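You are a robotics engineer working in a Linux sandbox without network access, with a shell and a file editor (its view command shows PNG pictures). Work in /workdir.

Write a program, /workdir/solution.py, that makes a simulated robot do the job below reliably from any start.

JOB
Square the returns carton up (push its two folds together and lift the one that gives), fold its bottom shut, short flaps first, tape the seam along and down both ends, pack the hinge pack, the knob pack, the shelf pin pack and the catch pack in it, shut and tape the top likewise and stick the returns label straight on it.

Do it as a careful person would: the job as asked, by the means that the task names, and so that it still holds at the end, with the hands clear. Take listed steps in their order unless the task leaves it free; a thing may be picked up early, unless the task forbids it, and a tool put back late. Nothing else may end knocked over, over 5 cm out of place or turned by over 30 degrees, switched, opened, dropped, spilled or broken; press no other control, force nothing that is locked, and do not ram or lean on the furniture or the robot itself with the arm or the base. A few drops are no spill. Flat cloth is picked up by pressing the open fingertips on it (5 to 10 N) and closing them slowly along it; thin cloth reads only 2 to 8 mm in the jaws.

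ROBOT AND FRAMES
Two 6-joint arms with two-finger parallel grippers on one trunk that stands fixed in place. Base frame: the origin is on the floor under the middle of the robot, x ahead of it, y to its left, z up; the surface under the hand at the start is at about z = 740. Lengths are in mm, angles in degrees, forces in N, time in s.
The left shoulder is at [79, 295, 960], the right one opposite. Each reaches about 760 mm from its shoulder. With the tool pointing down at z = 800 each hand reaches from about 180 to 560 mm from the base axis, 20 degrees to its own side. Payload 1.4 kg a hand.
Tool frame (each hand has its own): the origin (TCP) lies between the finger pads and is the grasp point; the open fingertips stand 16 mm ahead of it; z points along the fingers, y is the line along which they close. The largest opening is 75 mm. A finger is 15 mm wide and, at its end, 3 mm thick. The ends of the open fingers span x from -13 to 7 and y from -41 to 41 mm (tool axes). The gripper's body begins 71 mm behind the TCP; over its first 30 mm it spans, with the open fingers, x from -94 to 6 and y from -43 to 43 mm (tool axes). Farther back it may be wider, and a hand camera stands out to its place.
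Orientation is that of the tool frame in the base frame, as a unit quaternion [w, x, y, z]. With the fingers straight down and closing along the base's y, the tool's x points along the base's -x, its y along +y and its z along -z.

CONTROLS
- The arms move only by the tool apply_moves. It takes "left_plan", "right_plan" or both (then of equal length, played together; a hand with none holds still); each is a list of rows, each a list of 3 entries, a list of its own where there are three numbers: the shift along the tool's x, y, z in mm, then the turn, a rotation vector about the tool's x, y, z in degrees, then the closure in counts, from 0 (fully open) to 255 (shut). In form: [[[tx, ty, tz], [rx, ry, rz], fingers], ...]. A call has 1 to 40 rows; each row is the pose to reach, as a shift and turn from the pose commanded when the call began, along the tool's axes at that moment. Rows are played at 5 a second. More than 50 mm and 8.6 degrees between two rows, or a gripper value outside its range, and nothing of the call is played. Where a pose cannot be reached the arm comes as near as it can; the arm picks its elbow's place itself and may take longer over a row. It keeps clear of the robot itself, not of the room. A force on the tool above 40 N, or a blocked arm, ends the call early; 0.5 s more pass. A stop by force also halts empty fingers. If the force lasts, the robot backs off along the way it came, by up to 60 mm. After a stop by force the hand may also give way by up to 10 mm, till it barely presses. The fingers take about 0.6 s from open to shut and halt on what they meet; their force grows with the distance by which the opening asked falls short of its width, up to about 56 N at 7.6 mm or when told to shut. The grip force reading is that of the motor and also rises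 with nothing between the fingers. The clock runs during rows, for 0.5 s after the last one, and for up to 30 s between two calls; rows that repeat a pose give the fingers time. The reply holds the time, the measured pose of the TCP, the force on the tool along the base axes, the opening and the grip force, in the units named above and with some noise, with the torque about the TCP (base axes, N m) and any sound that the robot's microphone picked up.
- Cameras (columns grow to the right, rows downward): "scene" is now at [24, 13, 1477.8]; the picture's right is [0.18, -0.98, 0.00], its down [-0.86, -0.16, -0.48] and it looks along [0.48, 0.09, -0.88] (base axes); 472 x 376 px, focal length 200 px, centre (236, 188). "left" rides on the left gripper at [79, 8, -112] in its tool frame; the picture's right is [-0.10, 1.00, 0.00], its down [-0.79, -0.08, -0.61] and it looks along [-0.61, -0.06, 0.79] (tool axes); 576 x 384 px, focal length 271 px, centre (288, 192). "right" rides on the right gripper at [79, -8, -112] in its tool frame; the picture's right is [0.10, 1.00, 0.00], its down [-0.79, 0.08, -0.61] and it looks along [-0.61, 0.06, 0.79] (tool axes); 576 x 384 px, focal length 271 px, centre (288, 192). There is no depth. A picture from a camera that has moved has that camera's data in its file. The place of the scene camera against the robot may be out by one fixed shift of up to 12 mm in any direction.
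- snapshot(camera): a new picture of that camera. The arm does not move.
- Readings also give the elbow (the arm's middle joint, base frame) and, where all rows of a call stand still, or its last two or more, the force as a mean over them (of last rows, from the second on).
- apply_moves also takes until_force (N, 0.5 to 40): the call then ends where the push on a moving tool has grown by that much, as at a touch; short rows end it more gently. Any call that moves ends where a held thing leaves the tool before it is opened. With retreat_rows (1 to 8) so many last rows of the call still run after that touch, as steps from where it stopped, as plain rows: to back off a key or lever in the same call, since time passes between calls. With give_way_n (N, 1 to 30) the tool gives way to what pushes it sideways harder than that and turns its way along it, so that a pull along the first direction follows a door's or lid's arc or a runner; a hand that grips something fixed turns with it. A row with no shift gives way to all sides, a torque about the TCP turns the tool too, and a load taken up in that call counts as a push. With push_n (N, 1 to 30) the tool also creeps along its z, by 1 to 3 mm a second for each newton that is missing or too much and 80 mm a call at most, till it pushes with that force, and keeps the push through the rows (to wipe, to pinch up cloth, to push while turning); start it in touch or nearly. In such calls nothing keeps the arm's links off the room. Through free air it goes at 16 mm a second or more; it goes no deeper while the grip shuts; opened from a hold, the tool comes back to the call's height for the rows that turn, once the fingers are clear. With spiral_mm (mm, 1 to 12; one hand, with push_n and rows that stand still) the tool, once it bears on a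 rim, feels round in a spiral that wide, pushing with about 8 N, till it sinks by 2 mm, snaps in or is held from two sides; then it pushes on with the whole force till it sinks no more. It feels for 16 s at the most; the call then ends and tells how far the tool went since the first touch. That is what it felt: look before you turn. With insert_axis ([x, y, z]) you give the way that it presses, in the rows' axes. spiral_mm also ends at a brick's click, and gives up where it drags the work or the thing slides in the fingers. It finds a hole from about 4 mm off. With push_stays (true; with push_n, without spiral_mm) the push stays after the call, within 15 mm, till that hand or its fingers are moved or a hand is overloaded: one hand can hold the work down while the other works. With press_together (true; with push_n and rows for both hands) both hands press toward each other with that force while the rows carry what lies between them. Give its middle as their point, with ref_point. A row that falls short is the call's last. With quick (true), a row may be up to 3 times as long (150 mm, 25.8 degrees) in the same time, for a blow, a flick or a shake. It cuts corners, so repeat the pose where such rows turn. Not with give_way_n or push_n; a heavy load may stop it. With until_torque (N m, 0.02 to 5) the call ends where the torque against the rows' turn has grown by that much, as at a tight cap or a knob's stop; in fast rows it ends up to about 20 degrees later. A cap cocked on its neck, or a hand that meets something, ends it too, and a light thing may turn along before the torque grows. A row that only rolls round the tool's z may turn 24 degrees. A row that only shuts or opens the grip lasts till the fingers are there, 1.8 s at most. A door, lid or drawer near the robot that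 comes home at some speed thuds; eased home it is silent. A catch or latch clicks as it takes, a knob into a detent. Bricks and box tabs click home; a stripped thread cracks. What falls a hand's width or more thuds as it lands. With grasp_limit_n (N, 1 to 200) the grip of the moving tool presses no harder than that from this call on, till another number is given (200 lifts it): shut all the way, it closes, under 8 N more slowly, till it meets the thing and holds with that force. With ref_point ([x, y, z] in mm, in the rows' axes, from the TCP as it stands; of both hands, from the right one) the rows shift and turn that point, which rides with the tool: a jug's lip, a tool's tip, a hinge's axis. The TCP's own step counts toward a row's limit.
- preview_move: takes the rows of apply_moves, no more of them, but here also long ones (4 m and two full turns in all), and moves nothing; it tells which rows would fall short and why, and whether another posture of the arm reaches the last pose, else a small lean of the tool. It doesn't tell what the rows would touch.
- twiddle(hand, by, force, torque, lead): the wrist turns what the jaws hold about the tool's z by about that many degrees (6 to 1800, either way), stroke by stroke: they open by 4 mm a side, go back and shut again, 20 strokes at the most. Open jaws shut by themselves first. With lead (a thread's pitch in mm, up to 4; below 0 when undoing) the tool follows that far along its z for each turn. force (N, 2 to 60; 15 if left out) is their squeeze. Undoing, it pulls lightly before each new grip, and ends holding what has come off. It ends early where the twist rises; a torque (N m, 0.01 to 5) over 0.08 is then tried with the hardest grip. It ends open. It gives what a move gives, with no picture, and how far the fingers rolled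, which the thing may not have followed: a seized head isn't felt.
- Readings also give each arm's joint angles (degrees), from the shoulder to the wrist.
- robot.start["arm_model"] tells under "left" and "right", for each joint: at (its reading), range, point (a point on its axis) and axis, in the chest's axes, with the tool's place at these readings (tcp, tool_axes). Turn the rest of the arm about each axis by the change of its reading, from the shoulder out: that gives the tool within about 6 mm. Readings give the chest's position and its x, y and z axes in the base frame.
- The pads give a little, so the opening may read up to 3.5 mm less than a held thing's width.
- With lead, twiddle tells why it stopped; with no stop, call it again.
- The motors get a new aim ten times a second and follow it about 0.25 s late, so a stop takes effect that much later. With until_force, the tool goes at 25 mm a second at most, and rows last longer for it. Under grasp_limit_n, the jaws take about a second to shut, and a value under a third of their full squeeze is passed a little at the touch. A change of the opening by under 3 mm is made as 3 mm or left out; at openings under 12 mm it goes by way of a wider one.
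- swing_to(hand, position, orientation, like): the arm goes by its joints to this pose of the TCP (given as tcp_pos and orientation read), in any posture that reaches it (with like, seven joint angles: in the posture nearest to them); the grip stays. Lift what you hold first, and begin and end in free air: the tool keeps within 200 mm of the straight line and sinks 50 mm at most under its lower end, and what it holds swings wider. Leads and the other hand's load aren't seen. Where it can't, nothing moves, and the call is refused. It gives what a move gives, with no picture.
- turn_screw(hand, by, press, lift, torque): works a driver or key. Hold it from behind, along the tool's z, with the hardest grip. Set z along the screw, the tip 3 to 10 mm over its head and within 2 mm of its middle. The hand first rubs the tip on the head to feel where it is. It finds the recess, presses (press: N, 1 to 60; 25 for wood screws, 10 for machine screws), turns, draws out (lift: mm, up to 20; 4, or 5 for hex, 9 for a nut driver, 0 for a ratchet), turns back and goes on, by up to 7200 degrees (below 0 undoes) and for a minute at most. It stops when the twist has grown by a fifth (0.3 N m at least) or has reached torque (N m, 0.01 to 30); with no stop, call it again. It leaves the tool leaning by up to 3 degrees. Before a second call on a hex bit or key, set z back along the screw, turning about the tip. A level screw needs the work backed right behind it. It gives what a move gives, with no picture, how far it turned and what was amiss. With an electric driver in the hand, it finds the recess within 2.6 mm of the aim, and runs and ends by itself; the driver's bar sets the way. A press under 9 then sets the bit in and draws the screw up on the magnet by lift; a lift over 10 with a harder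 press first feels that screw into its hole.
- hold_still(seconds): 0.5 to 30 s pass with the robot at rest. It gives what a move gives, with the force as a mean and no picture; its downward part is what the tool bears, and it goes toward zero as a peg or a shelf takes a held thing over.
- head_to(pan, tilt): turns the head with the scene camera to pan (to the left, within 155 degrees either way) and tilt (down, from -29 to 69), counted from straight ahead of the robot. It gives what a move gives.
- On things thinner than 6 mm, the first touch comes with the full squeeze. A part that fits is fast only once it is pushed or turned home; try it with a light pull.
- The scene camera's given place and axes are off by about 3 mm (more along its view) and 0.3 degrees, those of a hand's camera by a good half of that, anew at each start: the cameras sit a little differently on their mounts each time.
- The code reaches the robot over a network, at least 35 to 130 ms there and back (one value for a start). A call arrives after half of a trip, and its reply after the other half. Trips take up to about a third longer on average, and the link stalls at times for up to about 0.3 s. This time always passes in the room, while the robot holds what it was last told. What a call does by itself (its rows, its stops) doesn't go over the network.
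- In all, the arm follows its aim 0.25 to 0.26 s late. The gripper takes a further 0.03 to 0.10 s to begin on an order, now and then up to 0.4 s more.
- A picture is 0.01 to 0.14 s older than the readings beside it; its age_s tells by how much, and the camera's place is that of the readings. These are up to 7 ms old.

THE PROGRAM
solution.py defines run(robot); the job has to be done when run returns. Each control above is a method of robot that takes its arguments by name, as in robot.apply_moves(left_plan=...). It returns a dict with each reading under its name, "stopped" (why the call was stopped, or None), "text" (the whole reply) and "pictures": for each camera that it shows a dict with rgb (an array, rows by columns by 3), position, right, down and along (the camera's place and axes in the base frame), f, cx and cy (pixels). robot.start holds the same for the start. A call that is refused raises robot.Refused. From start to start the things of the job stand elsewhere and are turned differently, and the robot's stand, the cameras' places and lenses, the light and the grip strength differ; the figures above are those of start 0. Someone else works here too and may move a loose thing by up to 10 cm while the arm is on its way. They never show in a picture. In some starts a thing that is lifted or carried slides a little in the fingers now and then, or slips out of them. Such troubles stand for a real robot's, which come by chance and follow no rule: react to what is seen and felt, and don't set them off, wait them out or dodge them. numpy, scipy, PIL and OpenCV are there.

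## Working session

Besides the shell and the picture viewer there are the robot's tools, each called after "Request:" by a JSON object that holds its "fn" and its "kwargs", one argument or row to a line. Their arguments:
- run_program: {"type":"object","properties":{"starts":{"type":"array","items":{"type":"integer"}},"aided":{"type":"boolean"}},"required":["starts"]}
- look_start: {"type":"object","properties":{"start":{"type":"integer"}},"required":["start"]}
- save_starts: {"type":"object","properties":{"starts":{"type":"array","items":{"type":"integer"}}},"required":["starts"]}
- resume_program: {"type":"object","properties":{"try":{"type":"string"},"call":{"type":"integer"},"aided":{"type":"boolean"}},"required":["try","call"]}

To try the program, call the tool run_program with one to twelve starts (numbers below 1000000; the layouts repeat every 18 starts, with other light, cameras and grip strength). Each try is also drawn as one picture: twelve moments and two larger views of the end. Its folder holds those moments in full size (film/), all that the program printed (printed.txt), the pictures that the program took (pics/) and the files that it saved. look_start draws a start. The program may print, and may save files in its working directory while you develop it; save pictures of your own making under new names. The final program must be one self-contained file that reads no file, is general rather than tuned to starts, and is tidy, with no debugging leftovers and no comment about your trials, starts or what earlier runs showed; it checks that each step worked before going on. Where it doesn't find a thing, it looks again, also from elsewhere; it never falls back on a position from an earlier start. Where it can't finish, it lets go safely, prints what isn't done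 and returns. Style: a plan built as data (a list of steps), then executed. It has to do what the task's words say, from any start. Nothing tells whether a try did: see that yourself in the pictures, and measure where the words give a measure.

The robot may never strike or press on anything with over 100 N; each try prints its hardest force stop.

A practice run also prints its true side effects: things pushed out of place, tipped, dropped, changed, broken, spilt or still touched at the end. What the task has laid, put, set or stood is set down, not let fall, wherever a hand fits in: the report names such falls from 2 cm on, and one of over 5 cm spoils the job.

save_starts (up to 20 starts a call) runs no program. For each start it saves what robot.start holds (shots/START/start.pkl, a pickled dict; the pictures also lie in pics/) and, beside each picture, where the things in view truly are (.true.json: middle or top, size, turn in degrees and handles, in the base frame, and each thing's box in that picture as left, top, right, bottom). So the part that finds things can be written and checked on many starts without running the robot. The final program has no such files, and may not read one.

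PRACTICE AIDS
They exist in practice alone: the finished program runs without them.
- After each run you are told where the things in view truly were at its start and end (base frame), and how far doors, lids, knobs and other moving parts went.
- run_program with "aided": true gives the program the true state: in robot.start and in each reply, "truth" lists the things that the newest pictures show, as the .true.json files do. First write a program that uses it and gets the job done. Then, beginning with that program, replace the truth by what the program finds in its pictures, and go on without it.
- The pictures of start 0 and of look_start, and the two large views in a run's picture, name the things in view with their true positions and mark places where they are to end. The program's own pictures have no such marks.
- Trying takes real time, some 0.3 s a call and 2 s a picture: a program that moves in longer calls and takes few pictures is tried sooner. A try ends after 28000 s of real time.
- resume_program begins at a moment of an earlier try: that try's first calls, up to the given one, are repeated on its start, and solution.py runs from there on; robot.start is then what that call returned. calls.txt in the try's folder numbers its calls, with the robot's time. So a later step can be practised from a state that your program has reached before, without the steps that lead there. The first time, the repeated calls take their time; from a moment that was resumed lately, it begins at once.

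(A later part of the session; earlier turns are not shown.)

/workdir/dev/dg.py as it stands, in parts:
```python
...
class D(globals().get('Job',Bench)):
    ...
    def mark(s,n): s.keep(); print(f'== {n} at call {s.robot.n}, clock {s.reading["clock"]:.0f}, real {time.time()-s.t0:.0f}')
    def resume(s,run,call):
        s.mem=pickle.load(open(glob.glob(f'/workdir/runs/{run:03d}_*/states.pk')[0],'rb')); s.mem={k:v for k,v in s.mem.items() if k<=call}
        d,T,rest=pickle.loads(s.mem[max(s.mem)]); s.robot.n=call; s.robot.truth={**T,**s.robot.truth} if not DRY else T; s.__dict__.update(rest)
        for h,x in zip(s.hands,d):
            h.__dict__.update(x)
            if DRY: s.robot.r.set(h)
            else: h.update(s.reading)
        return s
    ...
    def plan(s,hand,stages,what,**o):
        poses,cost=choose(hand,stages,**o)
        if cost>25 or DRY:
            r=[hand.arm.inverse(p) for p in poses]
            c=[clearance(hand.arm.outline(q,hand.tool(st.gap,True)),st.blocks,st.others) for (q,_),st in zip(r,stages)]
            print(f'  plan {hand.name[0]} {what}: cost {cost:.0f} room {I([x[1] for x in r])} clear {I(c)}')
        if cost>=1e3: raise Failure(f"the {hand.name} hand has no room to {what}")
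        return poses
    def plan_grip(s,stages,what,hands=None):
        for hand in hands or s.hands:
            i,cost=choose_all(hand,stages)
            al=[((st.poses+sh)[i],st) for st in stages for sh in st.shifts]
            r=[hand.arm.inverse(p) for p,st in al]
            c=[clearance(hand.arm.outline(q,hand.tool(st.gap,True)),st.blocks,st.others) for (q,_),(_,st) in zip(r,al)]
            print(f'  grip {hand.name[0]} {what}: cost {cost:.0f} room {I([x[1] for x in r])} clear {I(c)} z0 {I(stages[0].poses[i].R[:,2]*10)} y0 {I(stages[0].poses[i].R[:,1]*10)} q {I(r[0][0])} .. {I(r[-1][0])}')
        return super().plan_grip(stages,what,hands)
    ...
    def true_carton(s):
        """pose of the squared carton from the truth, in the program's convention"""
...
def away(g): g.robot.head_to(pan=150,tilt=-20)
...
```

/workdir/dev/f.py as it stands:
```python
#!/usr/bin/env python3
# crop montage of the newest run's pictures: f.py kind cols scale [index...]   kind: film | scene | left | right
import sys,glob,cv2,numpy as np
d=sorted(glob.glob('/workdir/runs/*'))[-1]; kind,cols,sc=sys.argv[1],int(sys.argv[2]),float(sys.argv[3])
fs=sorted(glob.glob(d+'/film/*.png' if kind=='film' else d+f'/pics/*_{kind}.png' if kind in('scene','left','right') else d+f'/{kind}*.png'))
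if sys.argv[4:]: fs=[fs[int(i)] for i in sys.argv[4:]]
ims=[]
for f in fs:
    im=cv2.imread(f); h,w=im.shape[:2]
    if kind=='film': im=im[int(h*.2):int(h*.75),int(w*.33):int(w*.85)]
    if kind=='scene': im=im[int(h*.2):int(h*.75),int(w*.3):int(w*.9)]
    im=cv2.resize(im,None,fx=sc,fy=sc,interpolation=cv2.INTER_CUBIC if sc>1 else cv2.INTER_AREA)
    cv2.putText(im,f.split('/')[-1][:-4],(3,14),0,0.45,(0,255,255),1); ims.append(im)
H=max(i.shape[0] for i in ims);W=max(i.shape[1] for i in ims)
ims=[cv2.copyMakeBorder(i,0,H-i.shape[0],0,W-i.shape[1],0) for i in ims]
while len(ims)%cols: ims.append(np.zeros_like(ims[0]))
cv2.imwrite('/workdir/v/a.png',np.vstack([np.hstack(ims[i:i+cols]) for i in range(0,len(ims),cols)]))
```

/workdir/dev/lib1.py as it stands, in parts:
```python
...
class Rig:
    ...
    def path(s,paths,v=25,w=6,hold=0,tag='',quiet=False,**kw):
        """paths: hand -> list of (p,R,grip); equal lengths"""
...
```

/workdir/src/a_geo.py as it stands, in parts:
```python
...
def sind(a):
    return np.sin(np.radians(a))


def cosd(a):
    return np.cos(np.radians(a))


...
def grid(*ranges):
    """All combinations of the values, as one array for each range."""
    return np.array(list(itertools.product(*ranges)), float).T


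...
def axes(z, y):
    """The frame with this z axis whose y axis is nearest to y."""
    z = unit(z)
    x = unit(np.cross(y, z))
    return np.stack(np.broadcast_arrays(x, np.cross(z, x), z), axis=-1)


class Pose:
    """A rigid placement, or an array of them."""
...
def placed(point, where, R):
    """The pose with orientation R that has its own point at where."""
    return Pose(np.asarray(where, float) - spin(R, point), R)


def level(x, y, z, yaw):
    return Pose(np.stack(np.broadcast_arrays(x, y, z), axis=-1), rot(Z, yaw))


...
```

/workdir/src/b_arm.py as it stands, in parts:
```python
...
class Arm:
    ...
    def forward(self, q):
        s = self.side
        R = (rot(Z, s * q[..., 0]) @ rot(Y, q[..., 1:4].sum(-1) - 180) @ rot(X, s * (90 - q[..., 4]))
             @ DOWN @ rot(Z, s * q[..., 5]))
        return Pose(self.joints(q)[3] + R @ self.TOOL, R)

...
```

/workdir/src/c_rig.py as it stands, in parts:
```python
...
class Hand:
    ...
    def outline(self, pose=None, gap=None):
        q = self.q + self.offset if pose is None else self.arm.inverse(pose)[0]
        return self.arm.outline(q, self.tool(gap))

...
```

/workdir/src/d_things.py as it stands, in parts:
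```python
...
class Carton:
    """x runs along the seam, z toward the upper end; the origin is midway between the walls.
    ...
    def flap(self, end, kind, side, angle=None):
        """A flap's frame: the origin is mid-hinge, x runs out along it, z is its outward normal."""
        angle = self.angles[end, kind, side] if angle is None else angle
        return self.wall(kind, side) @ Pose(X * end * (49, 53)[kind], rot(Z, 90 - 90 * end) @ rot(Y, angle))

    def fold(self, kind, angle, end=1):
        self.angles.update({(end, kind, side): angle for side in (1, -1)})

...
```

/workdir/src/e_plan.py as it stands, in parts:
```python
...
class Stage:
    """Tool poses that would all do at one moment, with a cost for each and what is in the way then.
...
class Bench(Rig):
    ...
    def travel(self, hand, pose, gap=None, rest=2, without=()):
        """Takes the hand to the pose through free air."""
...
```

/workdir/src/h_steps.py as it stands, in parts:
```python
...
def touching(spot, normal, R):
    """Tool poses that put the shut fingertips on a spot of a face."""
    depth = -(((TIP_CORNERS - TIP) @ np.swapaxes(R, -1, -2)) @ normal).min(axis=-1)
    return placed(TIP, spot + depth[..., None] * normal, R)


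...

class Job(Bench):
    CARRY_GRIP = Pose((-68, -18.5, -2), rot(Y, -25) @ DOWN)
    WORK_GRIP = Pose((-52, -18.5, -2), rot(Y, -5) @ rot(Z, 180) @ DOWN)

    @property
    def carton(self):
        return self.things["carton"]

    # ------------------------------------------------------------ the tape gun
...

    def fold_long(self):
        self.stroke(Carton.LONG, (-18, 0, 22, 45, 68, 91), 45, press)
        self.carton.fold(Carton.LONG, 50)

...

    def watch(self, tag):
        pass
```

Request:
{"fn": "resume_program", "kwargs": {
  "try": "056_start5",
  "call": 100,
  "aided": true
}}

```text
start 5: the program ran to its end; ended at 212 s after 16 calls; force stops 0; side effects: returns is still touched; returns back bottom is still touched; returns front bottom is still touched; picture: runs/057_start5/film.png
truly, at the start (base frame, mm): returns carton middle [393.0, -97.0, 742.0], turned -90.0 degrees; hinge pack middle [292.0, 218.0, 760.0], turned 31.0 degrees; returns carton inside top [346.0, -97.0, 823.0], turned -90.0 degrees; knob pack middle [344.0, 339.0, 759.0], turned 170.0 degrees; shelf pin pack middle [500.0, 291.0, 755.0], turned 85.0 degrees; catch pack middle [422.0, 123.0, 757.0], turned 173.0 degrees; returns label middle [558.0, 144.0, 815.0], turned -94.0 degrees; returns carton left bottom flap middle [304.0, -67.0, 748.0], turned to 0.0 degrees (shut 90.0, open 0.0); returns carton front bottom flap middle [300.0, -97.0, 742.0], turned to 0.0 degrees (shut 90.0, open 0.0); returns carton left wall middle [394.0, -67.0, 748.0], turned to 2.0 degrees (shut 90.0, open 0.0); returns carton back bottom flap middle [299.0, -257.0, 751.0], turned to 0.0 degrees (shut 90.0, open 0.0); returns carton back wall middle [393.0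, -257.0, 751.0], turned to 178.0 degrees (shut 90.0, open 0.0); returns carton left top flap middle [483.0, -67.0, 748.0], turned to 0.0 degrees (shut 90.0, open 0.0); returns carton front top flap middle [487.0, -97.0, 742.0], turned to 0.0 degrees (shut 90.0, open 0.0); returns carton back top flap middle [487.0, -257.0, 751.0], turned to 0.0 degrees (shut 90.0, open 0.0); label feeder middle [583.0, 142.0, 777.0], turned -94.0 degrees
truly, at the end (base frame, mm): returns carton middle [305.0, -142.0, 921.0], turned -74.0 degrees; returns carton inside top [385.0, -121.0, 966.0], turned -74.0 degrees; returns label middle [558.0, 144.0, 815.0], turned -94.0 degrees; returns carton back bottom flap middle [454.0, -102.0, 1010.0], turned to 15.5 degrees (shut 90.0, open 0.0); returns carton front bottom flap middle [309.0, -144.0, 1014.0], turned to 1.9 degrees (shut 90.0, open 0.0); returns carton back wall middle [462.0, -96.0, 917.0], turned to 89.7 degrees (shut 90.0, open 0.0); returns carton left bottom flap middle [366.0, -51.0, 977.0], turned to 81.5 degrees (shut 90.0, open 0.0); returns carton left wall middle [353.0, -11.0, 923.0], turned to 90.3 degrees (shut 90.0, open 0.0); returns carton front top flap middle [301.0, -139.0, 827.0], turned to -1.3 degrees (shut 90.0, open 0.0); returns carton back top flap middle [458.0, -93.0, 824.0], turned to 1.2 degrees (shut 90.0, open 0.0); label feeder middle [583.0, 142.0, 777.0], turned -94.0 degrees; carton leaflet middle [745.0, -219.0, 873.0], turned -85.0 degrees
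truly, parts that move: returns carton left bottom flap turns from 90 (shut) to 0 (open) degrees: 0 at the start, 0 to 139.8 on the way, 81.5 at the end; returns carton front bottom flap turns from 90 (shut) to 0 (open) degrees: 0 at the start, -2.6 to 13.2 on the way, 1.9 at the end; returns carton left wall turns from 90 (shut) to 0 (open) degrees: 2 at the start, 2 to 90.3 on the way, 90.3 at the end; returns carton back bottom flap turns from 90 (shut) to 0 (open) degrees: 0 at the start, -21.2 to 17.6 on the way, 15.5 at the end; returns carton back wall turns from 90 (shut) to 0 (open) degrees: 178 at the start, 89.7 to 178 on the way, 89.7 at the end; returns carton left top flap turns from 90 (shut) to 0 (open) degrees: 0 at the start, 0 to 1.3 on the way, 1.3 at the end; returns carton front top flap turns from 90 (shut) to 0 (open) degrees: 0 at the start, -12.3 to 2.9 on the way, -1.3 at the end; returns carton back top flap turns from 90 (shut) to 0 (open) degrees: 0 at the start, 0 to 15.2 on the way, 1.2 at the end
```

```bash
cd /workdir; ./lg; python3 dev/f.py film 4 0.6
```

```text
/workdir/runs/057_start5
   ## 105 0 mid 385 -120 875 yaw -71 z -1 0 100 dz 1 lw 88.8 F 8 -2 -0 | -2 -0 -3 lb=81 rb=79
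   ## 107 22 mid 382 -122 874 yaw -71 z 0 0 100 dz 0 lw 90.2 F 11 1 3 | -7 -2 1 bb=16 Fb=11 lb=81 rb=80
   ## 109 45 mid 388 -120 874 yaw -71 z 0 0 100 dz 0 lw 90.2 F 17 3 7 | -15 -5 4 bb=17 Fb=13 lb=82 rb=80
   ## 111 68 mid 393 -123 874 yaw -74 z 0 0 100 dz 0 lw 90.2 F 15 7 12 | -18 -4 8 bb=18 Fb=11 lb=82 rb=80
   ## 113 91 mid 410 -118 871 yaw -74 z 1 0 100 dz -1 lw 90.2 F 19 8 12 | -18 -12 27 bb=18 bt=15 Fb=7 Ft=-12 lb=82 rb=81
   ## 115 off mid 384 -117 919 yaw -74 z 3 -4 100 dz -10 lw 90.3 F 6 3 0 | -8 -1 -5 bb=16 lb=82 rb=79
== long at call 115, clock 209, real 33
```

View /workdir/v/a.png

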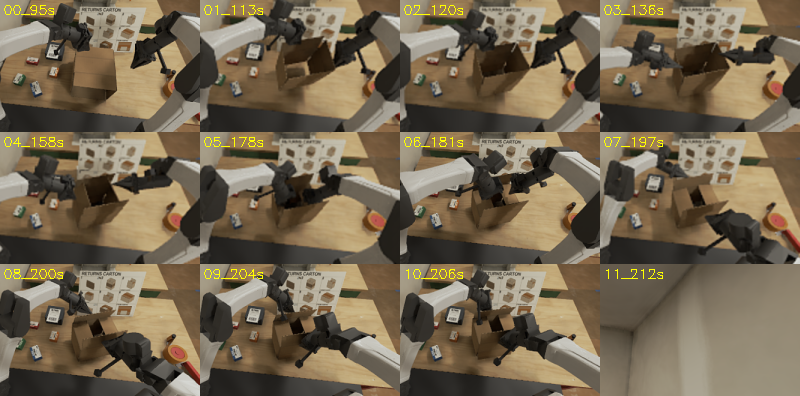

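```bash
cd /workdir; python3 - <<'E'
import re
s=open('src/h_steps.py').read()
a=s.index("    def fold_long(self):"); b=s.index("    def watch(self, tag):")
new='''    def straddle(self, hand, kind, spots, twin, others=None):
        """The pose in which the open fingertips hold a pair of flaps down, best at the first of the spots."""
        carton = self.carton
        index, lean, slew, flip = grid(range(len(spots)), range(-70, 71, 5), (-10, -5, 0, 5, 10), (1, -1))
        R = rot(Z, slew + 90 * kind - 90) @ rot(Y, lean) @ axes(-Z, flip[:, None] * Y)
        top = np.column_stack([np.array(spots)[index.astype(int)], np.full(len(index), (51, 55)[kind])])
        poses = carton.pose @ touching(top, Z, R)
        blocks = self.blocks("carton") + twin.blocks(*[(1, k, side) for k in {0, kind} for side in (1, -1)])
        stage = Stage(poses, index + slew ** 2 / 20 + lean ** 2 / 400, blocks, 75, others, shifts=[Z * (35, 70)[kind]])
        return self.plan(hand, [stage], "hold the flaps down")[0]

    def plan_swing(self, side, angles, hands=None, others=None):
        """A hand and its poses that pinch a long flap and turn it through the angles and back to its rest."""
        carton, key = self.carton, (1, Carton.LONG, side)
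        out, along, slew, face = grid((48, 58), (-84, -60, -30, 0, 30, 60, 84), range(-110, 111, 10), (1, -1))
        grips = placed(TIP, out[:, None] * X + along[:, None] * Y, rot(Z, slew) @ axes(-X, face[:, None] * Z))
        blocks = self.blocks("carton") + carton.blocks(key)
        stages = []
        for k, angle in enumerate([*angles, rest_angle(angles[-1])]):
            poses, loose = carton.flap(*key, angle) @ grips, k in (0, len(angles))
            open_end = np.minimum((Carton.FLAP - out) / np.maximum(cosd(slew), 0.01),
                                  (108 - along * np.sign(slew)) / np.maximum(np.abs(sind(slew)), 0.01))
            stages.append(Stage(poses, (open_end - 24) ** 2 / 200, blocks, (4, 36)[loose], others if k < 3 else None,
                                shifts=[-50 * poses.R[..., 2]] * loose))
        return self.plan_grip(stages, "fold a long flap", hands)

    def fold_long(self):
        carton, holder, angles = self.carton, self.right, (0, 22, 45, 64, 82)
        twin = carton.at(carton.pose)
        twin.angles[1, Carton.LONG, 1] = 45
        hold = self.straddle(holder, Carton.SHORT, [(0, y) for y in (-10, 0, -20, 10, -30, 20)], twin)
        self.travel(holder, hold + Z * 35, 75)
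        self.go(holder, hold - Z * 10, step=10, rest=2)
        self.watch("held")
        for side in (1, -1):
            hand, poses = self.plan_swing(side, angles, *([self.left], holder.outline()) * (side == 1))
            self.travel(hand, poses[0] @ Pose(-50 * Z), 40)
            self.go(hand, poses[0], step=12, rest=2)
            self.go(hand, Way(gap=0), rest=4)
            self.watch("pinched")
            self.go(hand, *poses[1:3], step=8, turn=5, rest=2)
            self.watch(45)
            if side == 1:
                self.go(holder, hold + Z * 35, step=15)
                self.travel(holder, self.standby(holder))
            self.go(hand, *poses[3:5], step=8, turn=5, rest=2)
            self.watch(82)
            self.go(hand, poses[3], poses[5], step=10, rest=1)
            self.go(hand, Way(gap=36), rest=3)
            self.go(hand, poses[5] @ Pose(-50 * Z), step=15)
            carton.angles[1, Carton.LONG, side] = rest_angle(angles[-1])
            self.watch("off")
            self.travel(hand, self.standby(hand))

    def standby(self, hand):
        return hand.arm.forward(vec(-5, 0, 95, 60, 90, 0))

'''
s=s[:a]+new+s[b:]
s=s.replace('''class Job(Bench):''','''def rest_angle(folded):
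    """Where a flap springs back to."""
    return 0.65 * (folded - 15)


class Job(Bench):''')
open('src/h_steps.py','w').write(s)
E
cat > solution.py <<'E'
import sys; sys.path.insert(0,'/workdir/dev')
from dg import *
def run(robot):
    g=D(robot,5).resume(56,100)
    g.carton.pose=g.true_carton(); g.carton.fold(0,80)
    print(g.standby(g.left).p,g.standby(g.left).R)
    g.travel(g.left,g.standby(g.left))
    g.fold_long(); g.mark('long')
    away(g)
E
./dr
```

```text
[ 389.7  328.8 1026. ] [[-0.9 -0.1  0.4]
 [-0.1  1.   0. ]
 [-0.4  0.  -0.9]]
  plan r hold the flaps down: cost 2 room 53 clear 16
  grip l fold a long flap: cost 1069 room 26 23 22 15 7 -2 15 12 clear 40 40 35 23 13 7 15 40 z0 3 -9 -0 y0 9 3 0 q 25 20 132 -62 44 -0 .. 27 14 153 -76 45 -44Traceback (most recent call last):
  File "/workdir/./dr", line 24, in <module>
    os.chdir(tempfile.mkdtemp()); solution.run(Dry(int(sys.argv[1]) if len(sys.argv)>1 else 5))
                                  ~~~~~~~~~~~~^^^^^^^^^^^^^^^^^^^^^^^^^^^^^^^^^^^^^^^^^^^^^^^^^
  File "/workdir/solution.py", line 8, in run
    g.fold_long(); g.mark('long')
    ~~~~~~~~~~~^^
  File "/workdir/src/h_steps.py", line 300, in fold_long
    hand, poses = self.plan_swing(side, angles, *([self.left], holder.outline()) * (side == 1))
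                  ~~~~~~~~~~~~~~~^^^^^^^^^^^^^^^^^^^^^^^^^^^^^^^^^^^^^^^^^^^^^^^^^^^^^^^^^^^^^^
  File "/workdir/src/h_steps.py", line 289, in plan_swing
    return self.plan_grip(stages, "fold a long flap", hands)
           ~~~~~~~~~~~~~~^^^^^^^^^^^^^^^^^^^^^^^^^^^^^^^^^^^
  File "/workdir/dev/dg.py", line 71, in plan_grip
    return super().plan_grip(stages,what,hands)
           ~~~~~~~~~~~~~~~~~^^^^^^^^^^^^^^^^^^^
  File "/workdir/src/e_plan.py", line 145, in plan_grip
    raise Failure(f"no hand has room to {what}")
a_geo.Failure: no hand has room to fold a long flap
```

```bash
cd /workdir; cat > solution.py <<'E'
import sys; sys.path.insert(0,'/workdir/dev')
from dg import *
def run(robot):
    g=D(robot,5).resume(56,100)
    g.carton.fold(0,80)
    for P in [g.carton.pose,level(420,-120,874,-90),level(420,-60,874,-90),level(420,0,874,-90),level(400,-60,874,-70)]:
      g.carton.pose=P; print(P.p,P.yaw)
      for side in (1,-1):
        for top in (70,82):
          print(side,top)
          try: g.plan_swing(side,(0,22,45,60,top))
          except Failure as e: pass
E
./dr | cut -c1-170
```

```text
[ 386.2 -125.8  874. ] -71.24134965215777
1 70
  grip l fold a long flap: cost 6 room 44 38 41 31 21 12 35 26 clear 40 40 40 32 18 14 32 40 z0 3 -9 -2 y0 9 3 0 q 26 13 125 -34 46 -10 .. 31 -3 149 -46 56 -42
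  grip r fold a long flap: cost 1992 room -17 -69 30 44 35 25 45 42 clear 40 40 40 25 9 4 40 37 z0 -1 3 -9 y0 9 3 0 q 5 54 26 105 71 76 .. -4 3 105 46 58 68
1 82
  grip l fold a long flap: cost 1069 room 26 23 22 15 8 -2 15 12 clear 40 40 35 23 15 7 15 40 z0 3 -9 -0 y0 9 3 0 q 25 20 132 -62 44 -0 .. 27 14 153 -76 45 -44
  grip r fold a long flap: cost 2434 room 2 -16 38 39 37 15 39 38 clear 33 40 19 0 -8 -17 -1 20 z0 -2 6 -8 y0 9 3 0 q 11 45 55 86 50 80 .. 2 7 117 26 40 71
-1 70
  grip l fold a long flap: cost 0 room 28 21 31 34 26 19 33 26 clear 40 40 40 35 24 17 35 40 z0 3 -9 -2 y0 9 3 0 q 51 -7 147 -39 70 -4 .. 31 -4 149 -44 44 28
  grip r fold a long flap: cost 1442 room -26 -34 -29 -33 -36 -38 -31 -41 clear 24 40 20 15 11 9 10 40 z0 -3 9 -2 y0 9 3 0 q -18 49 91 114 38 13 .. -21 60 70 129 46 44
-1 82
  grip l fold a long flap: cost 30 room 28 21 31 34 26 9 34 27 clear 40 40 40 35 24 7 27 40 z0 3 -9 -2 y0 9 3 0 q 51 -7 147 -39 70 -4 .. 28 1 148 -48 41 35
  grip r fold a long flap: cost 1465 room -35 -41 -35 -35 -35 -35 -35 -41 clear 14 40 11 11 6 7 7 40 z0 -3 9 -0 y0 9 3 0 q -17 56 91 123 36 0 .. -23 63 78 129 41 44
[ 420. -120.  874.] -90.0
1 70
  grip l fold a long flap: cost 1 room 21 16 26 31 32 23 29 23 clear 40 40 40 32 18 14 32 40 z0 0 -10 -2 y0 10 0 0 q 21 34 89 -7 23 -25 .. 18 18 121 -30 25 -54
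  grip r fold a long flap: cost 1129 room 5 -11 34 34 33 27 34 41 clear 40 40 40 37 15 7 36 40 z0 -0 6 -8 y0 10 0 0 q -4 42 59 83 50 84 .. -11 6 111 36 44 77
1 82
  grip l fold a long flap: cost 26 room 18 12 19 21 21 13 20 14 clear 40 40 35 23 15 7 15 40 z0 0 -10 -0 y0 10 0 0 q 20 40 99 -49 20 -0 .. 16 31 122 -64 16 -44
  grip r fold a long flap: cost 1172 room 3 -14 35 30 28 19 31 28 clear 40 40 40 33 19 2 25 40 z0 -0 8 -6 y0 10 0 0 q -10 46 60 85 41 75 .. -19 15 112 33 30 62
-1 70
  grip l fold a long flap: cost 2 room 25 18 24 21 20 19 22 15 clear 40 40 40 30 21 15 29 40 z0 0 -10 -0 y0 10 0 0 q 28 12 140 -63 28 -0 .. 17 22 133 -65 17 36
  grip r fold a long flap: cost 1240 room -4 -16 -11 -17 -22 -25 -15 -23 clear 24 40 20 15 11 9 10 40 z0 -0 10 -2 y0 10 0 0 q -18 35 112 92 20 29 .. -24 46 97 111 31 50
-1 82
  grip l fold a long flap: cost 22 room 23 18 23 22 19 15 22 14 clear 40 40 36 25 17 7 17 40 z0 0 -10 -0 y0 10 0 0 q 28 14 141 -65 28 -0 .. 16 26 132 -68 16 44
  grip r fold a long flap: cost 1283 room -24 -27 -24 -24 -24 -24 -24 -28 clear 14 40 11 11 6 7 7 40 z0 -0 10 -0 y0 10 0 0 q -17 48 110 112 17 0 .. -25 51 103 116 25 44
[420. -60. 874.] -90.0
1 70
  grip l fold a long flap: cost 8 room 15 10 19 23 25 22 22 15 clear 40 40 40 32 18 14 32 40 z0 0 -10 -2 y0 10 0 0 q 14 31 92 4 17 -36 .. 9 15 122 -18 17 -64
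  grip r fold a long flap: cost 69 room 22 4 28 28 28 28 28 24 clear 39 40 31 21 13 5 19 40 z0 -0 9 -5 y0 10 0 0 q -0 41 73 66 30 89 .. -7 19 109 28 26 77
1 82
  grip l fold a long flap: cost 45 room 10 4 11 12 13 10 12 5 clear 40 40 35 23 15 7 15 40 z0 0 -10 -0 y0 10 0 0 q 12 37 104 -51 12 -0 .. 7 29 125 -65 7 -44
  grip r fold a long flap: cost 1079 room 17 -0 27 25 24 18 25 22 clear 40 40 37 28 22 4 21 40 z0 -0 9 -5 y0 10 0 0 q -3 44 71 71 30 83 .. -11 20 113 22 24 70
-1 70
  grip l fold a long flap: cost 22 room 16 6 14 13 12 12 13 5 clear 40 40 40 30 21 15 29 40 z0 0 -10 -0 y0 10 0 0 q 18 8 146 -64 18 -0 .. 7 20 136 -66 7 36
  grip r fold a long flap: cost 1177 room 10 -3 9 -5 -13 -18 1 -14 clear 24 40 20 15 11 9 10 40 z0 -0 10 -2 y0 10 0 0 q -6 25 122 63 12 60 .. -14 41 104 102 22 57
-1 82
  grip l fold a long flap: cost 42 room 16 6 14 13 12 12 13 5 clear 40 40 36 25 17 7 17 40 z0 0 -10 -0 y0 10 0 0 q 18 10 147 -67 18 -0 .. 7 24 136 -69 7 44
  grip r fold a long flap: cost 1243 room -22 -24 -22 -23 -23 -22 -23 -24 clear 14 40 11 11 6 7 7 40 z0 -0 10 -0 y0 10 0 0 q -5 47 113 110 5 0 .. -15 48 110 112 15 44
[420.   0. 874.] -90.0
1 70
  grip l fold a long flap: cost 1 room 16 18 17 19 22 23 18 17 clear 40 40 35 27 19 15 23 40 z0 0 -9 -3 y0 -10 -0 0 q 4 40 83 46 20 102 .. -2 25 110 14 19 85
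  grip r fold a long flap: cost 0 room 18 16 18 21 22 22 20 16 clear 40 40 37 28 21 17 25 40 z0 -0 9 -3 y0 10 0 0 q 4 40 82 48 20 100 .. -3 25 109 17 18 82
1 82
  grip l fold a long flap: cost 34 room 16 18 17 19 22 17 19 17 clear 40 40 35 27 19 4 18 40 z0 0 -9 -3 y0 -10 -0 0 q 4 40 83 46 20 102 .. -2 23 116 2 19 85
  grip r fold a long flap: cost 18 room 18 16 18 21 22 18 21 16 clear 40 40 37 28 21 8 20 40 z0 -0 9 -3 y0 10 0 0 q 4 40 82 48 20 100 .. -3 23 116 4 18 83
-1 70
  grip l fold a long flap: cost 1056 room -0 9 -2 1 4 -0 -1 -1 clear 31 40 27 21 15 12 18 40 z0 0 -10 -2 y0 -10 -0 0 q 5 10 139 3 11 118 .. -4 35 107 89 13 74
  grip r fold a long flap: cost 1070 room 12 8 8 5 3 0 6 -5 clear 40 40 40 28 18 12 26 40 z0 -0 10 -2 y0 -10 -0 0 q 10 -2 135 4 14 -46 .. -0 33 92 93 10 -92
-1 82
  grip l fold a long flap: cost 1168 room -0 9 -3 -0 4 -16 -0 -4 clear 25 40 21 16 12 6 11 40 z0 0 -10 -2 y0 -10 -0 0 q 5 12 140 0 11 118 .. -4 38 107 92 13 76
  grip r fold a long flap: cost 1142 room -5 9 -9 -8 -3 -13 -9 -1 clear 24 40 20 15 11 7 9 40 z0 -0 10 -2 y0 10 0 0 q 7 12 141 -6 12 123 .. -3 37 108 89 12 79
[400. -60. 874.] -70.0
1 70
  grip l fold a long flap: cost 12 room 35 28 36 25 19 8 29 23 clear 40 40 40 32 18 14 32 40 z0 3 -9 -2 y0 9 3 0 q 16 9 128 -31 37 -13 .. 18 -8 152 -43 44 -45
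  grip r fold a long flap: cost 2297 room 10 -10 24 24 25 26 24 31 clear 16 40 6 -6 -3 -12 4 14 z0 -3 7 -6 y0 9 3 0 q 23 52 47 78 40 94 .. 18 18 104 24 39 87
1 82
  grip l fold a long flap: cost 1094 room 24 22 20 13 5 -6 13 11 clear 40 40 35 23 15 7 15 40 z0 3 -9 -0 y0 9 3 0 q 14 18 136 -64 34 -0 .. 13 11 156 -77 33 -44
  grip r fold a long flap: cost 2541 room 9 -13 27 27 26 22 27 23 clear -2 31 -0 -7 -15 -24 -6 -0 z0 -3 8 -5 y0 9 3 0 q 18 54 49 79 30 87 .. 12 24 106 19 25 76
-1 70
  grip l fold a long flap: cost 0 room 21 16 25 28 27 18 27 23 clear 40 40 40 35 24 17 35 40 z0 3 -9 -2 y0 9 3 0 q 40 -17 154 -36 60 -6 .. 17 -9 152 -37 32 23
  grip r fold a long flap: cost 1420 room -22 -31 -27 -33 -36 -39 -30 -39 clear 24 40 20 15 11 9 10 40 z0 -3 9 -2 y0 9 3 0 q -6 49 90 110 28 19 .. -11 60 69 127 38 47
-1 82
  grip l fold a long flap: cost 35 room 21 16 25 28 27 7 28 24 clear 40 40 40 35 24 7 27 40 z0 3 -9 -2 y0 9 3 0 q 40 -17 154 -36 60 -6 .. 15 -3 151 -42 29 31
  grip r fold a long flap: cost 1462 room -22 -31 -27 -33 -36 -41 -32 -41 clear 24 40 20 15 11 7 9 40 z0 -3 9 -2 y0 9 3 0 q -6 49 90 110 28 19 .. -11 62 67 129 38 53
```

```bash
cd /workdir; python3 - <<'E'
s=open('src/h_steps.py').read()
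s=s.replace("(0, 22, 45, 64, 82)","(0, 22, 45, 60, 74)").replace("self.watch(82)","self.watch(74)")
s=s.replace("""            self.watch("off")
            self.travel(hand, self.standby(hand))
""","""            self.watch("off")
""")
open('src/h_steps.py','w').write(s)
E
cat > solution.py <<'E'
import sys; sys.path.insert(0,'/workdir/dev')
from dg import *
def run(robot):
    g=D(robot,5).resume(56,100)
    g.carton.pose=g.true_carton(); g.carton.fold(0,80)
    g.travel(g.left,g.standby(g.left))
    g.fold_long(); g.mark('long')
    away(g)
E
./dr | cut -c1-170
```

```text
  plan r hold the flaps down: cost 2 room 53 clear 16
  grip l fold a long flap: cost 18 room 44 38 41 31 21 8 34 25 clear 40 40 40 32 18 12 30 40 z0 3 -9 -2 y0 9 3 0 q 26 13 125 -34 46 -10 .. 32 -2 150 -48 58 -44
  grip l fold a long flap: cost 3 room 28 21 31 34 26 15 33 26 clear 40 40 40 25 20 13 23 40 z0 3 -9 -2 y0 9 3 0 q 51 -7 147 -39 70 -4 .. 30 -2 149 -45 43 30
  grip r fold a long flap: cost 1449 room -26 -34 -29 -33 -36 -38 -32 -41 clear 24 40 20 15 11 9 9 40 z0 -3 9 -2 y0 9 3 0 q -18 49 91 114 38 13 .. -21 61 69 129 46 46
== long at call 121, clock 46, real 5
```

Request:
{"fn": "resume_program", "kwargs": {
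  "try": "056_start5",
  "call": 100,
  "aided": true
}}

```text
start 5: the program ran to its end; ended at 241 s after 32 calls; force stops 0; side effects: none; picture: runs/058_start5/film.png
truly, at the start (base frame, mm): returns carton middle [393.0, -97.0, 742.0], turned -90.0 degrees; hinge pack middle [292.0, 218.0, 760.0], turned 31.0 degrees; returns carton inside top [346.0, -97.0, 823.0], turned -90.0 degrees; knob pack middle [344.0, 339.0, 759.0], turned 170.0 degrees; shelf pin pack middle [500.0, 291.0, 755.0], turned 85.0 degrees; catch pack middle [422.0, 123.0, 757.0], turned 173.0 degrees; returns label middle [558.0, 144.0, 815.0], turned -94.0 degrees; returns carton left bottom flap middle [304.0, -67.0, 748.0], turned to 0.0 degrees (shut 90.0, open 0.0); returns carton front bottom flap middle [300.0, -97.0, 742.0], turned to 0.0 degrees (shut 90.0, open 0.0); returns carton left wall middle [394.0, -67.0, 748.0], turned to 2.0 degrees (shut 90.0, open 0.0); returns carton back bottom flap middle [299.0, -257.0, 751.0], turned to 0.0 degrees (shut 90.0, open 0.0); returns carton back wall middle [393.0, -257.0, 751.0], turned to 178.0 degrees (shut 90.0, open 0.0); returns carton left top flap middle [483.0, -67.0, 748.0], turned to 0.0 degrees (shut 90.0, open 0.0); returns carton front top flap middle [487.0, -97.0, 742.0], turned to 0.0 degrees (shut 90.0, open 0.0); returns carton back top flap middle [487.0, -257.0, 751.0], turned to 0.0 degrees (shut 90.0, open 0.0); label feeder middle [583.0, 142.0, 777.0], turned -94.0 degrees
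truly, at the end (base frame, mm): returns carton middle [299.0, -156.0, 874.0], turned -70.0 degrees; returns carton inside top [376.0, -129.0, 921.0], turned -70.0 degrees; returns carton left bottom flap middle [352.0, -62.0, 926.0], turned to 86.3 degrees (shut 90.0, open 0.0); returns carton left wall middle [339.0, -24.0, 874.0], turned to 89.4 degrees (shut 90.0, open 0.0); returns carton right bottom flap middle [401.0, -196.0, 927.0], turned to 85.4 degrees (shut 90.0, open 0.0); returns carton front bottom flap middle [321.0, -148.0, 961.0], turned to 34.8 degrees (shut 90.0, open 0.0); returns carton right wall middle [415.0, -234.0, 874.0], turned to 89.4 degrees (shut 90.0, open 0.0); returns carton back bottom flap middle [436.0, -109.0, 963.0], turned to 27.9 degrees (shut 90.0, open 0.0); returns carton back wall middle [454.0, -102.0, 874.0], turned to 90.6 degrees (shut 90.0, open 0.0); returns carton right top flap middle [415.0, -234.0, 784.0], turned to 0.0 degrees (shut 90.0, open 0.0); red tape gun middle [343.0, -651.0, 769.0], turned 22.0 degrees; carton leaflet middle [745.0, -219.0, 873.0], turned -85.0 degrees
truly, parts that move: returns carton left bottom flap turns from 90 (shut) to 0 (open) degrees: 0 at the start, 0 to 97.6 on the way, 86.3 at the end; returns carton front bottom flap turns from 90 (shut) to 0 (open) degrees: 0 at the start, -1.5 to 70.3 on the way, 34.8 at the end; returns carton left wall turns from 90 (shut) to 0 (open) degrees: 2 at the start, 2 to 89.9 on the way, 89.4 at the end; returns carton back bottom flap turns from 90 (shut) to 0 (open) degrees: 0 at the start, -1.8 to 72.2 on the way, 27.9 at the end; returns carton back wall turns from 90 (shut) to 0 (open) degrees: 178 at the start, 90.1 to 178 on the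 way, 90.6 at the end; returns carton left top flap turns from 90 (shut) to 0 (open) degrees: 0 at the start, 0 to 1.3 on the way, 1.3 at the end; returns carton front top flap turns from 90 (shut) to 0 (open) degrees: 0 at the start, 0 to 2.1 on the way, 0.8 at the end; returns carton back top flap turns from 90 (shut) to 0 (open) degrees: 0 at the start, 0 to 1.1 on the way, 0.3 at the end
```

```bash
cd /workdir; ./lg; python3 dev/f.py film 4 0.6
```

```text
/workdir/runs/058_start5
   ## 105 held mid 388 -118 874 yaw -71 z 0 0 100 dz 0 lw 88.9 F 1 0 1 | -1 0 2 lb=97 rb=95
  grip l fold a long flap: cost 20 room 44 38 39 30 20 7 33 24 clear 40 40 40 32 19 12 30 40 z0 3 -9 -2 y0 9 3 0 q 26 12 126 -34 46 -10 .. 31 -4 151 -48 57 -44
   ## 109 pinched mid 384 -120 874 yaw -69 z 0 0 100 dz 0 lw 87.7 F -0 1 0 | -1 -0 2 lb=98 rb=96
   ## 111 45 mid 381 -122 875 yaw -70 z 0 0 100 dz 0 lw 88.3 F 1 1 3 | -1 -0 1 bb=43 lb=98 rb=96
   ## 115 74 mid 379 -124 876 yaw -70 z -1 0 100 dz 1 lw 88.2 F 1 -1 3 | -0 0 -2 bb=72 lb=88 rb=89
   ## 119 off mid 386 -121 874 yaw -69 z 0 0 100 dz 0 lw 88.2 F 2 -1 -1 | 1 0 -2 bb=36 lb=83 rb=88
  grip l fold a long flap: cost 3 room 27 20 30 32 26 15 32 25 clear 40 40 40 27 23 13 25 40 z0 3 -9 -2 y0 9 3 0 q 51 -8 148 -39 70 -4 .. 29 -4 150 -45 42 30
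  grip r fold a long flap: cost 1449 room -25 -34 -29 -33 -36 -39 -32 -41 clear 24 40 20 15 10 9 9 40 z0 -3 9 -2 y0 9 3 0 q -16 49 91 113 37 14 .. -19 61 69 129 46 47
   ## 123 pinched mid 385 -121 874 yaw -69 z 0 0 100 dz 0 lw 88.2 F -1 3 0 | 1 -0 0 bb=36 lb=83 rb=88
   ## 125 45 mid 394 -122 876 yaw -68 z 3 1 100 dz -0 lw 89.6 F -1 1 3 | -1 1 -0 bb=28 Fb=39 lb=86 rb=86
   ## 127 74 mid 392 -123 874 yaw -69 z 1 0 100 dz -1 lw 89.9 F -0 1 4 | 2 -0 -1 bb=28 Fb=70 lb=88 rb=88
   ## 131 off mid 377 -128 874 yaw -70 z 0 0 100 dz 0 lw 89.4 F 2 -2 -1 | 0 -1 -1 bb=28 Fb=35 lb=86 rb=85
== long at call 131, clock 238, real 70
```

```bash
cd /workdir; cat dev/gunm.py dev/srch4.py; ls v; ls runs/0[0-3]*/*.png | grep -v film | head -50
```

```text
import sys,pickle
from lib1 import *
Ps={P['name'].strip('/'):P for P in pickle.load(open('../runs/006_start5/ba.pk','rb'))}
O=V(398,-488,740)-V(3.5,-3,0); u=rot(Z,-16)@X; v=np.cross(Z,u); S=3
def ortho(P,z):
    a,b=np.meshgrid(np.arange(-170,170,1/S),np.arange(80,-80,-1/S))
    G=O+a[...,None]*u+b[...,None]*v+Z*z; q=(G-P['tC'])@P['tR']
    o=cv2.remap(P['rgb'],(P['f']*q[...,0]/q[...,2]+P['cx']-.5).astype('f4'),(P['f']*q[...,1]/q[...,2]+P['cy']-.5).astype('f4'),cv2.INTER_CUBIC)[:,:,::-1].copy()
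    for k in range(-160,170,20):
        for m in range(-60,80,20): cv2.circle(o,((k+170)*S,(80-m)*S),1,(255,255,0),-1)
        cv2.putText(o,str(k),((k+170)*S-10,12),0,.35,(0,0,0))
    for m in range(-60,80,20): cv2.putText(o,str(m),(0,(80-m)*S+4),0,.35,(0,0,0))
    cv2.putText(o,P['name']+' z%d'%z,(30,40),0,.5,(255,0,0))
    return o
cv2.imwrite('../v/a.png',np.vstack([ortho(Ps['right24'],53),ortho(Ps['right22'],53),ortho(Ps['right17'],44)]))
import os; os.environ['DRY']='1'
from st import *
A=Arm('right'); ROLLER=vec(141,-50.5,0)
def gunpose(M,s,z,lam): return M@placed(ROLLER,vec(s,0,z),rot(Y,-lam)@np.column_stack([-Z,X,-Y]))
PATH=[(140,-55,0),(126,12,0),(0,12,20),(-126,12,55),(-140,-55,58),(-150,-55,35)]
def margin(G,x,y,yaw,top):
    M=Pose((x,y,top),rot(Z,yaw)); m=[]
    for a,b in zip(PATH,PATH[1:]):
        for t in (0,.5,1):
            m.append(A.inverse(gunpose(M,*(vec(*a)*(1-t)+vec(*b)*t))@G)[1])
    return min(m)
if __name__=='__main__':
  for nm,G in [(f'type1 {t}',Pose((-68,-18.5,-2),rot(Y,-t)@DOWN)) for t in (0,25,45)]+[(f'type2 {t}',Pose((-90,-18.5,-2),rot(Y,-t)@rot(Z,180)@DOWN)) for t in (-20,0,25)]:
    print(nm)
    for x,y in ((350,-120),(400,-120),(350,-40),(400,-40),(400,-200)):
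        print('  ',x,y,' '.join('%d:%3.0f/%3.0f'%(yaw,max(-99,margin(G,x,y,yaw,928)),max(-99,margin(G,x,y,yaw,850))) for yaw in range(-105,61,15)))
a.png
all1.png
all2.png
b.png
c.png
h.png
lay.png
o.png
s0.png
runs/004_start16/g3.png
runs/004_start16/g4.png
runs/004_start16/l0.png
runs/004_start16/l1.png
runs/004_start16/l2.png
runs/004_start16/l3.png
runs/005_start5/a0.png
runs/005_start5/b15.png
runs/005_start5/b25.png
runs/005_start5/b35.png
runs/005_start5/b4.png
runs/005_start5/b50.png
runs/005_start5/b65.png
runs/005_start5/b8.png
runs/005_start5/b80.png
runs/005_start5/b90.png
runs/005_start5/c0.png
runs/005_start5/c1.png
runs/005_start5/l0.png
runs/005_start5/l1.png
runs/005_start5/l2.png
runs/005_start5/l3.png
runs/005_start5/r0.png
runs/005_start5/r1.png
runs/005_start5/r2.png
runs/005_start5/r3.png
runs/006_start5/left00.png
runs/006_start5/left01.png
runs/006_start5/left02.png
runs/006_start5/left03.png
runs/006_start5/left04.png
runs/006_start5/left05.png
runs/006_start5/left06.png
runs/006_start5/left07.png
runs/006_start5/left08.png
runs/006_start5/left09.png
runs/006_start5/left10.png
runs/006_start5/left11.png
runs/006_start5/left12.png
runs/006_start5/left13.png
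runs/006_start5/left14.png
runs/006_start5/left15.png
runs/006_start5/left16.png
runs/006_start5/left17.png
runs/006_start5/left18.png
runs/006_start5/left19.png
runs/006_start5/left20.png
runs/006_start5/left21.png
runs/006_start5/left22.png
runs/006_start5/left23.png
```

```bash
cd /workdir/dev; python3 gunm.py; cd ..; python3 -c "
import cv2,numpy as np
ims=[cv2.imread(f'runs/006_start5/right{k:02d}.png') for k in (14,15,16,17,18,19,20,21,22)]
cv2.imwrite('v/b.png',np.vstack([np.hstack(ims[i:i+3]) for i in (0,3,6)]))"
```

```text
(no output)
```

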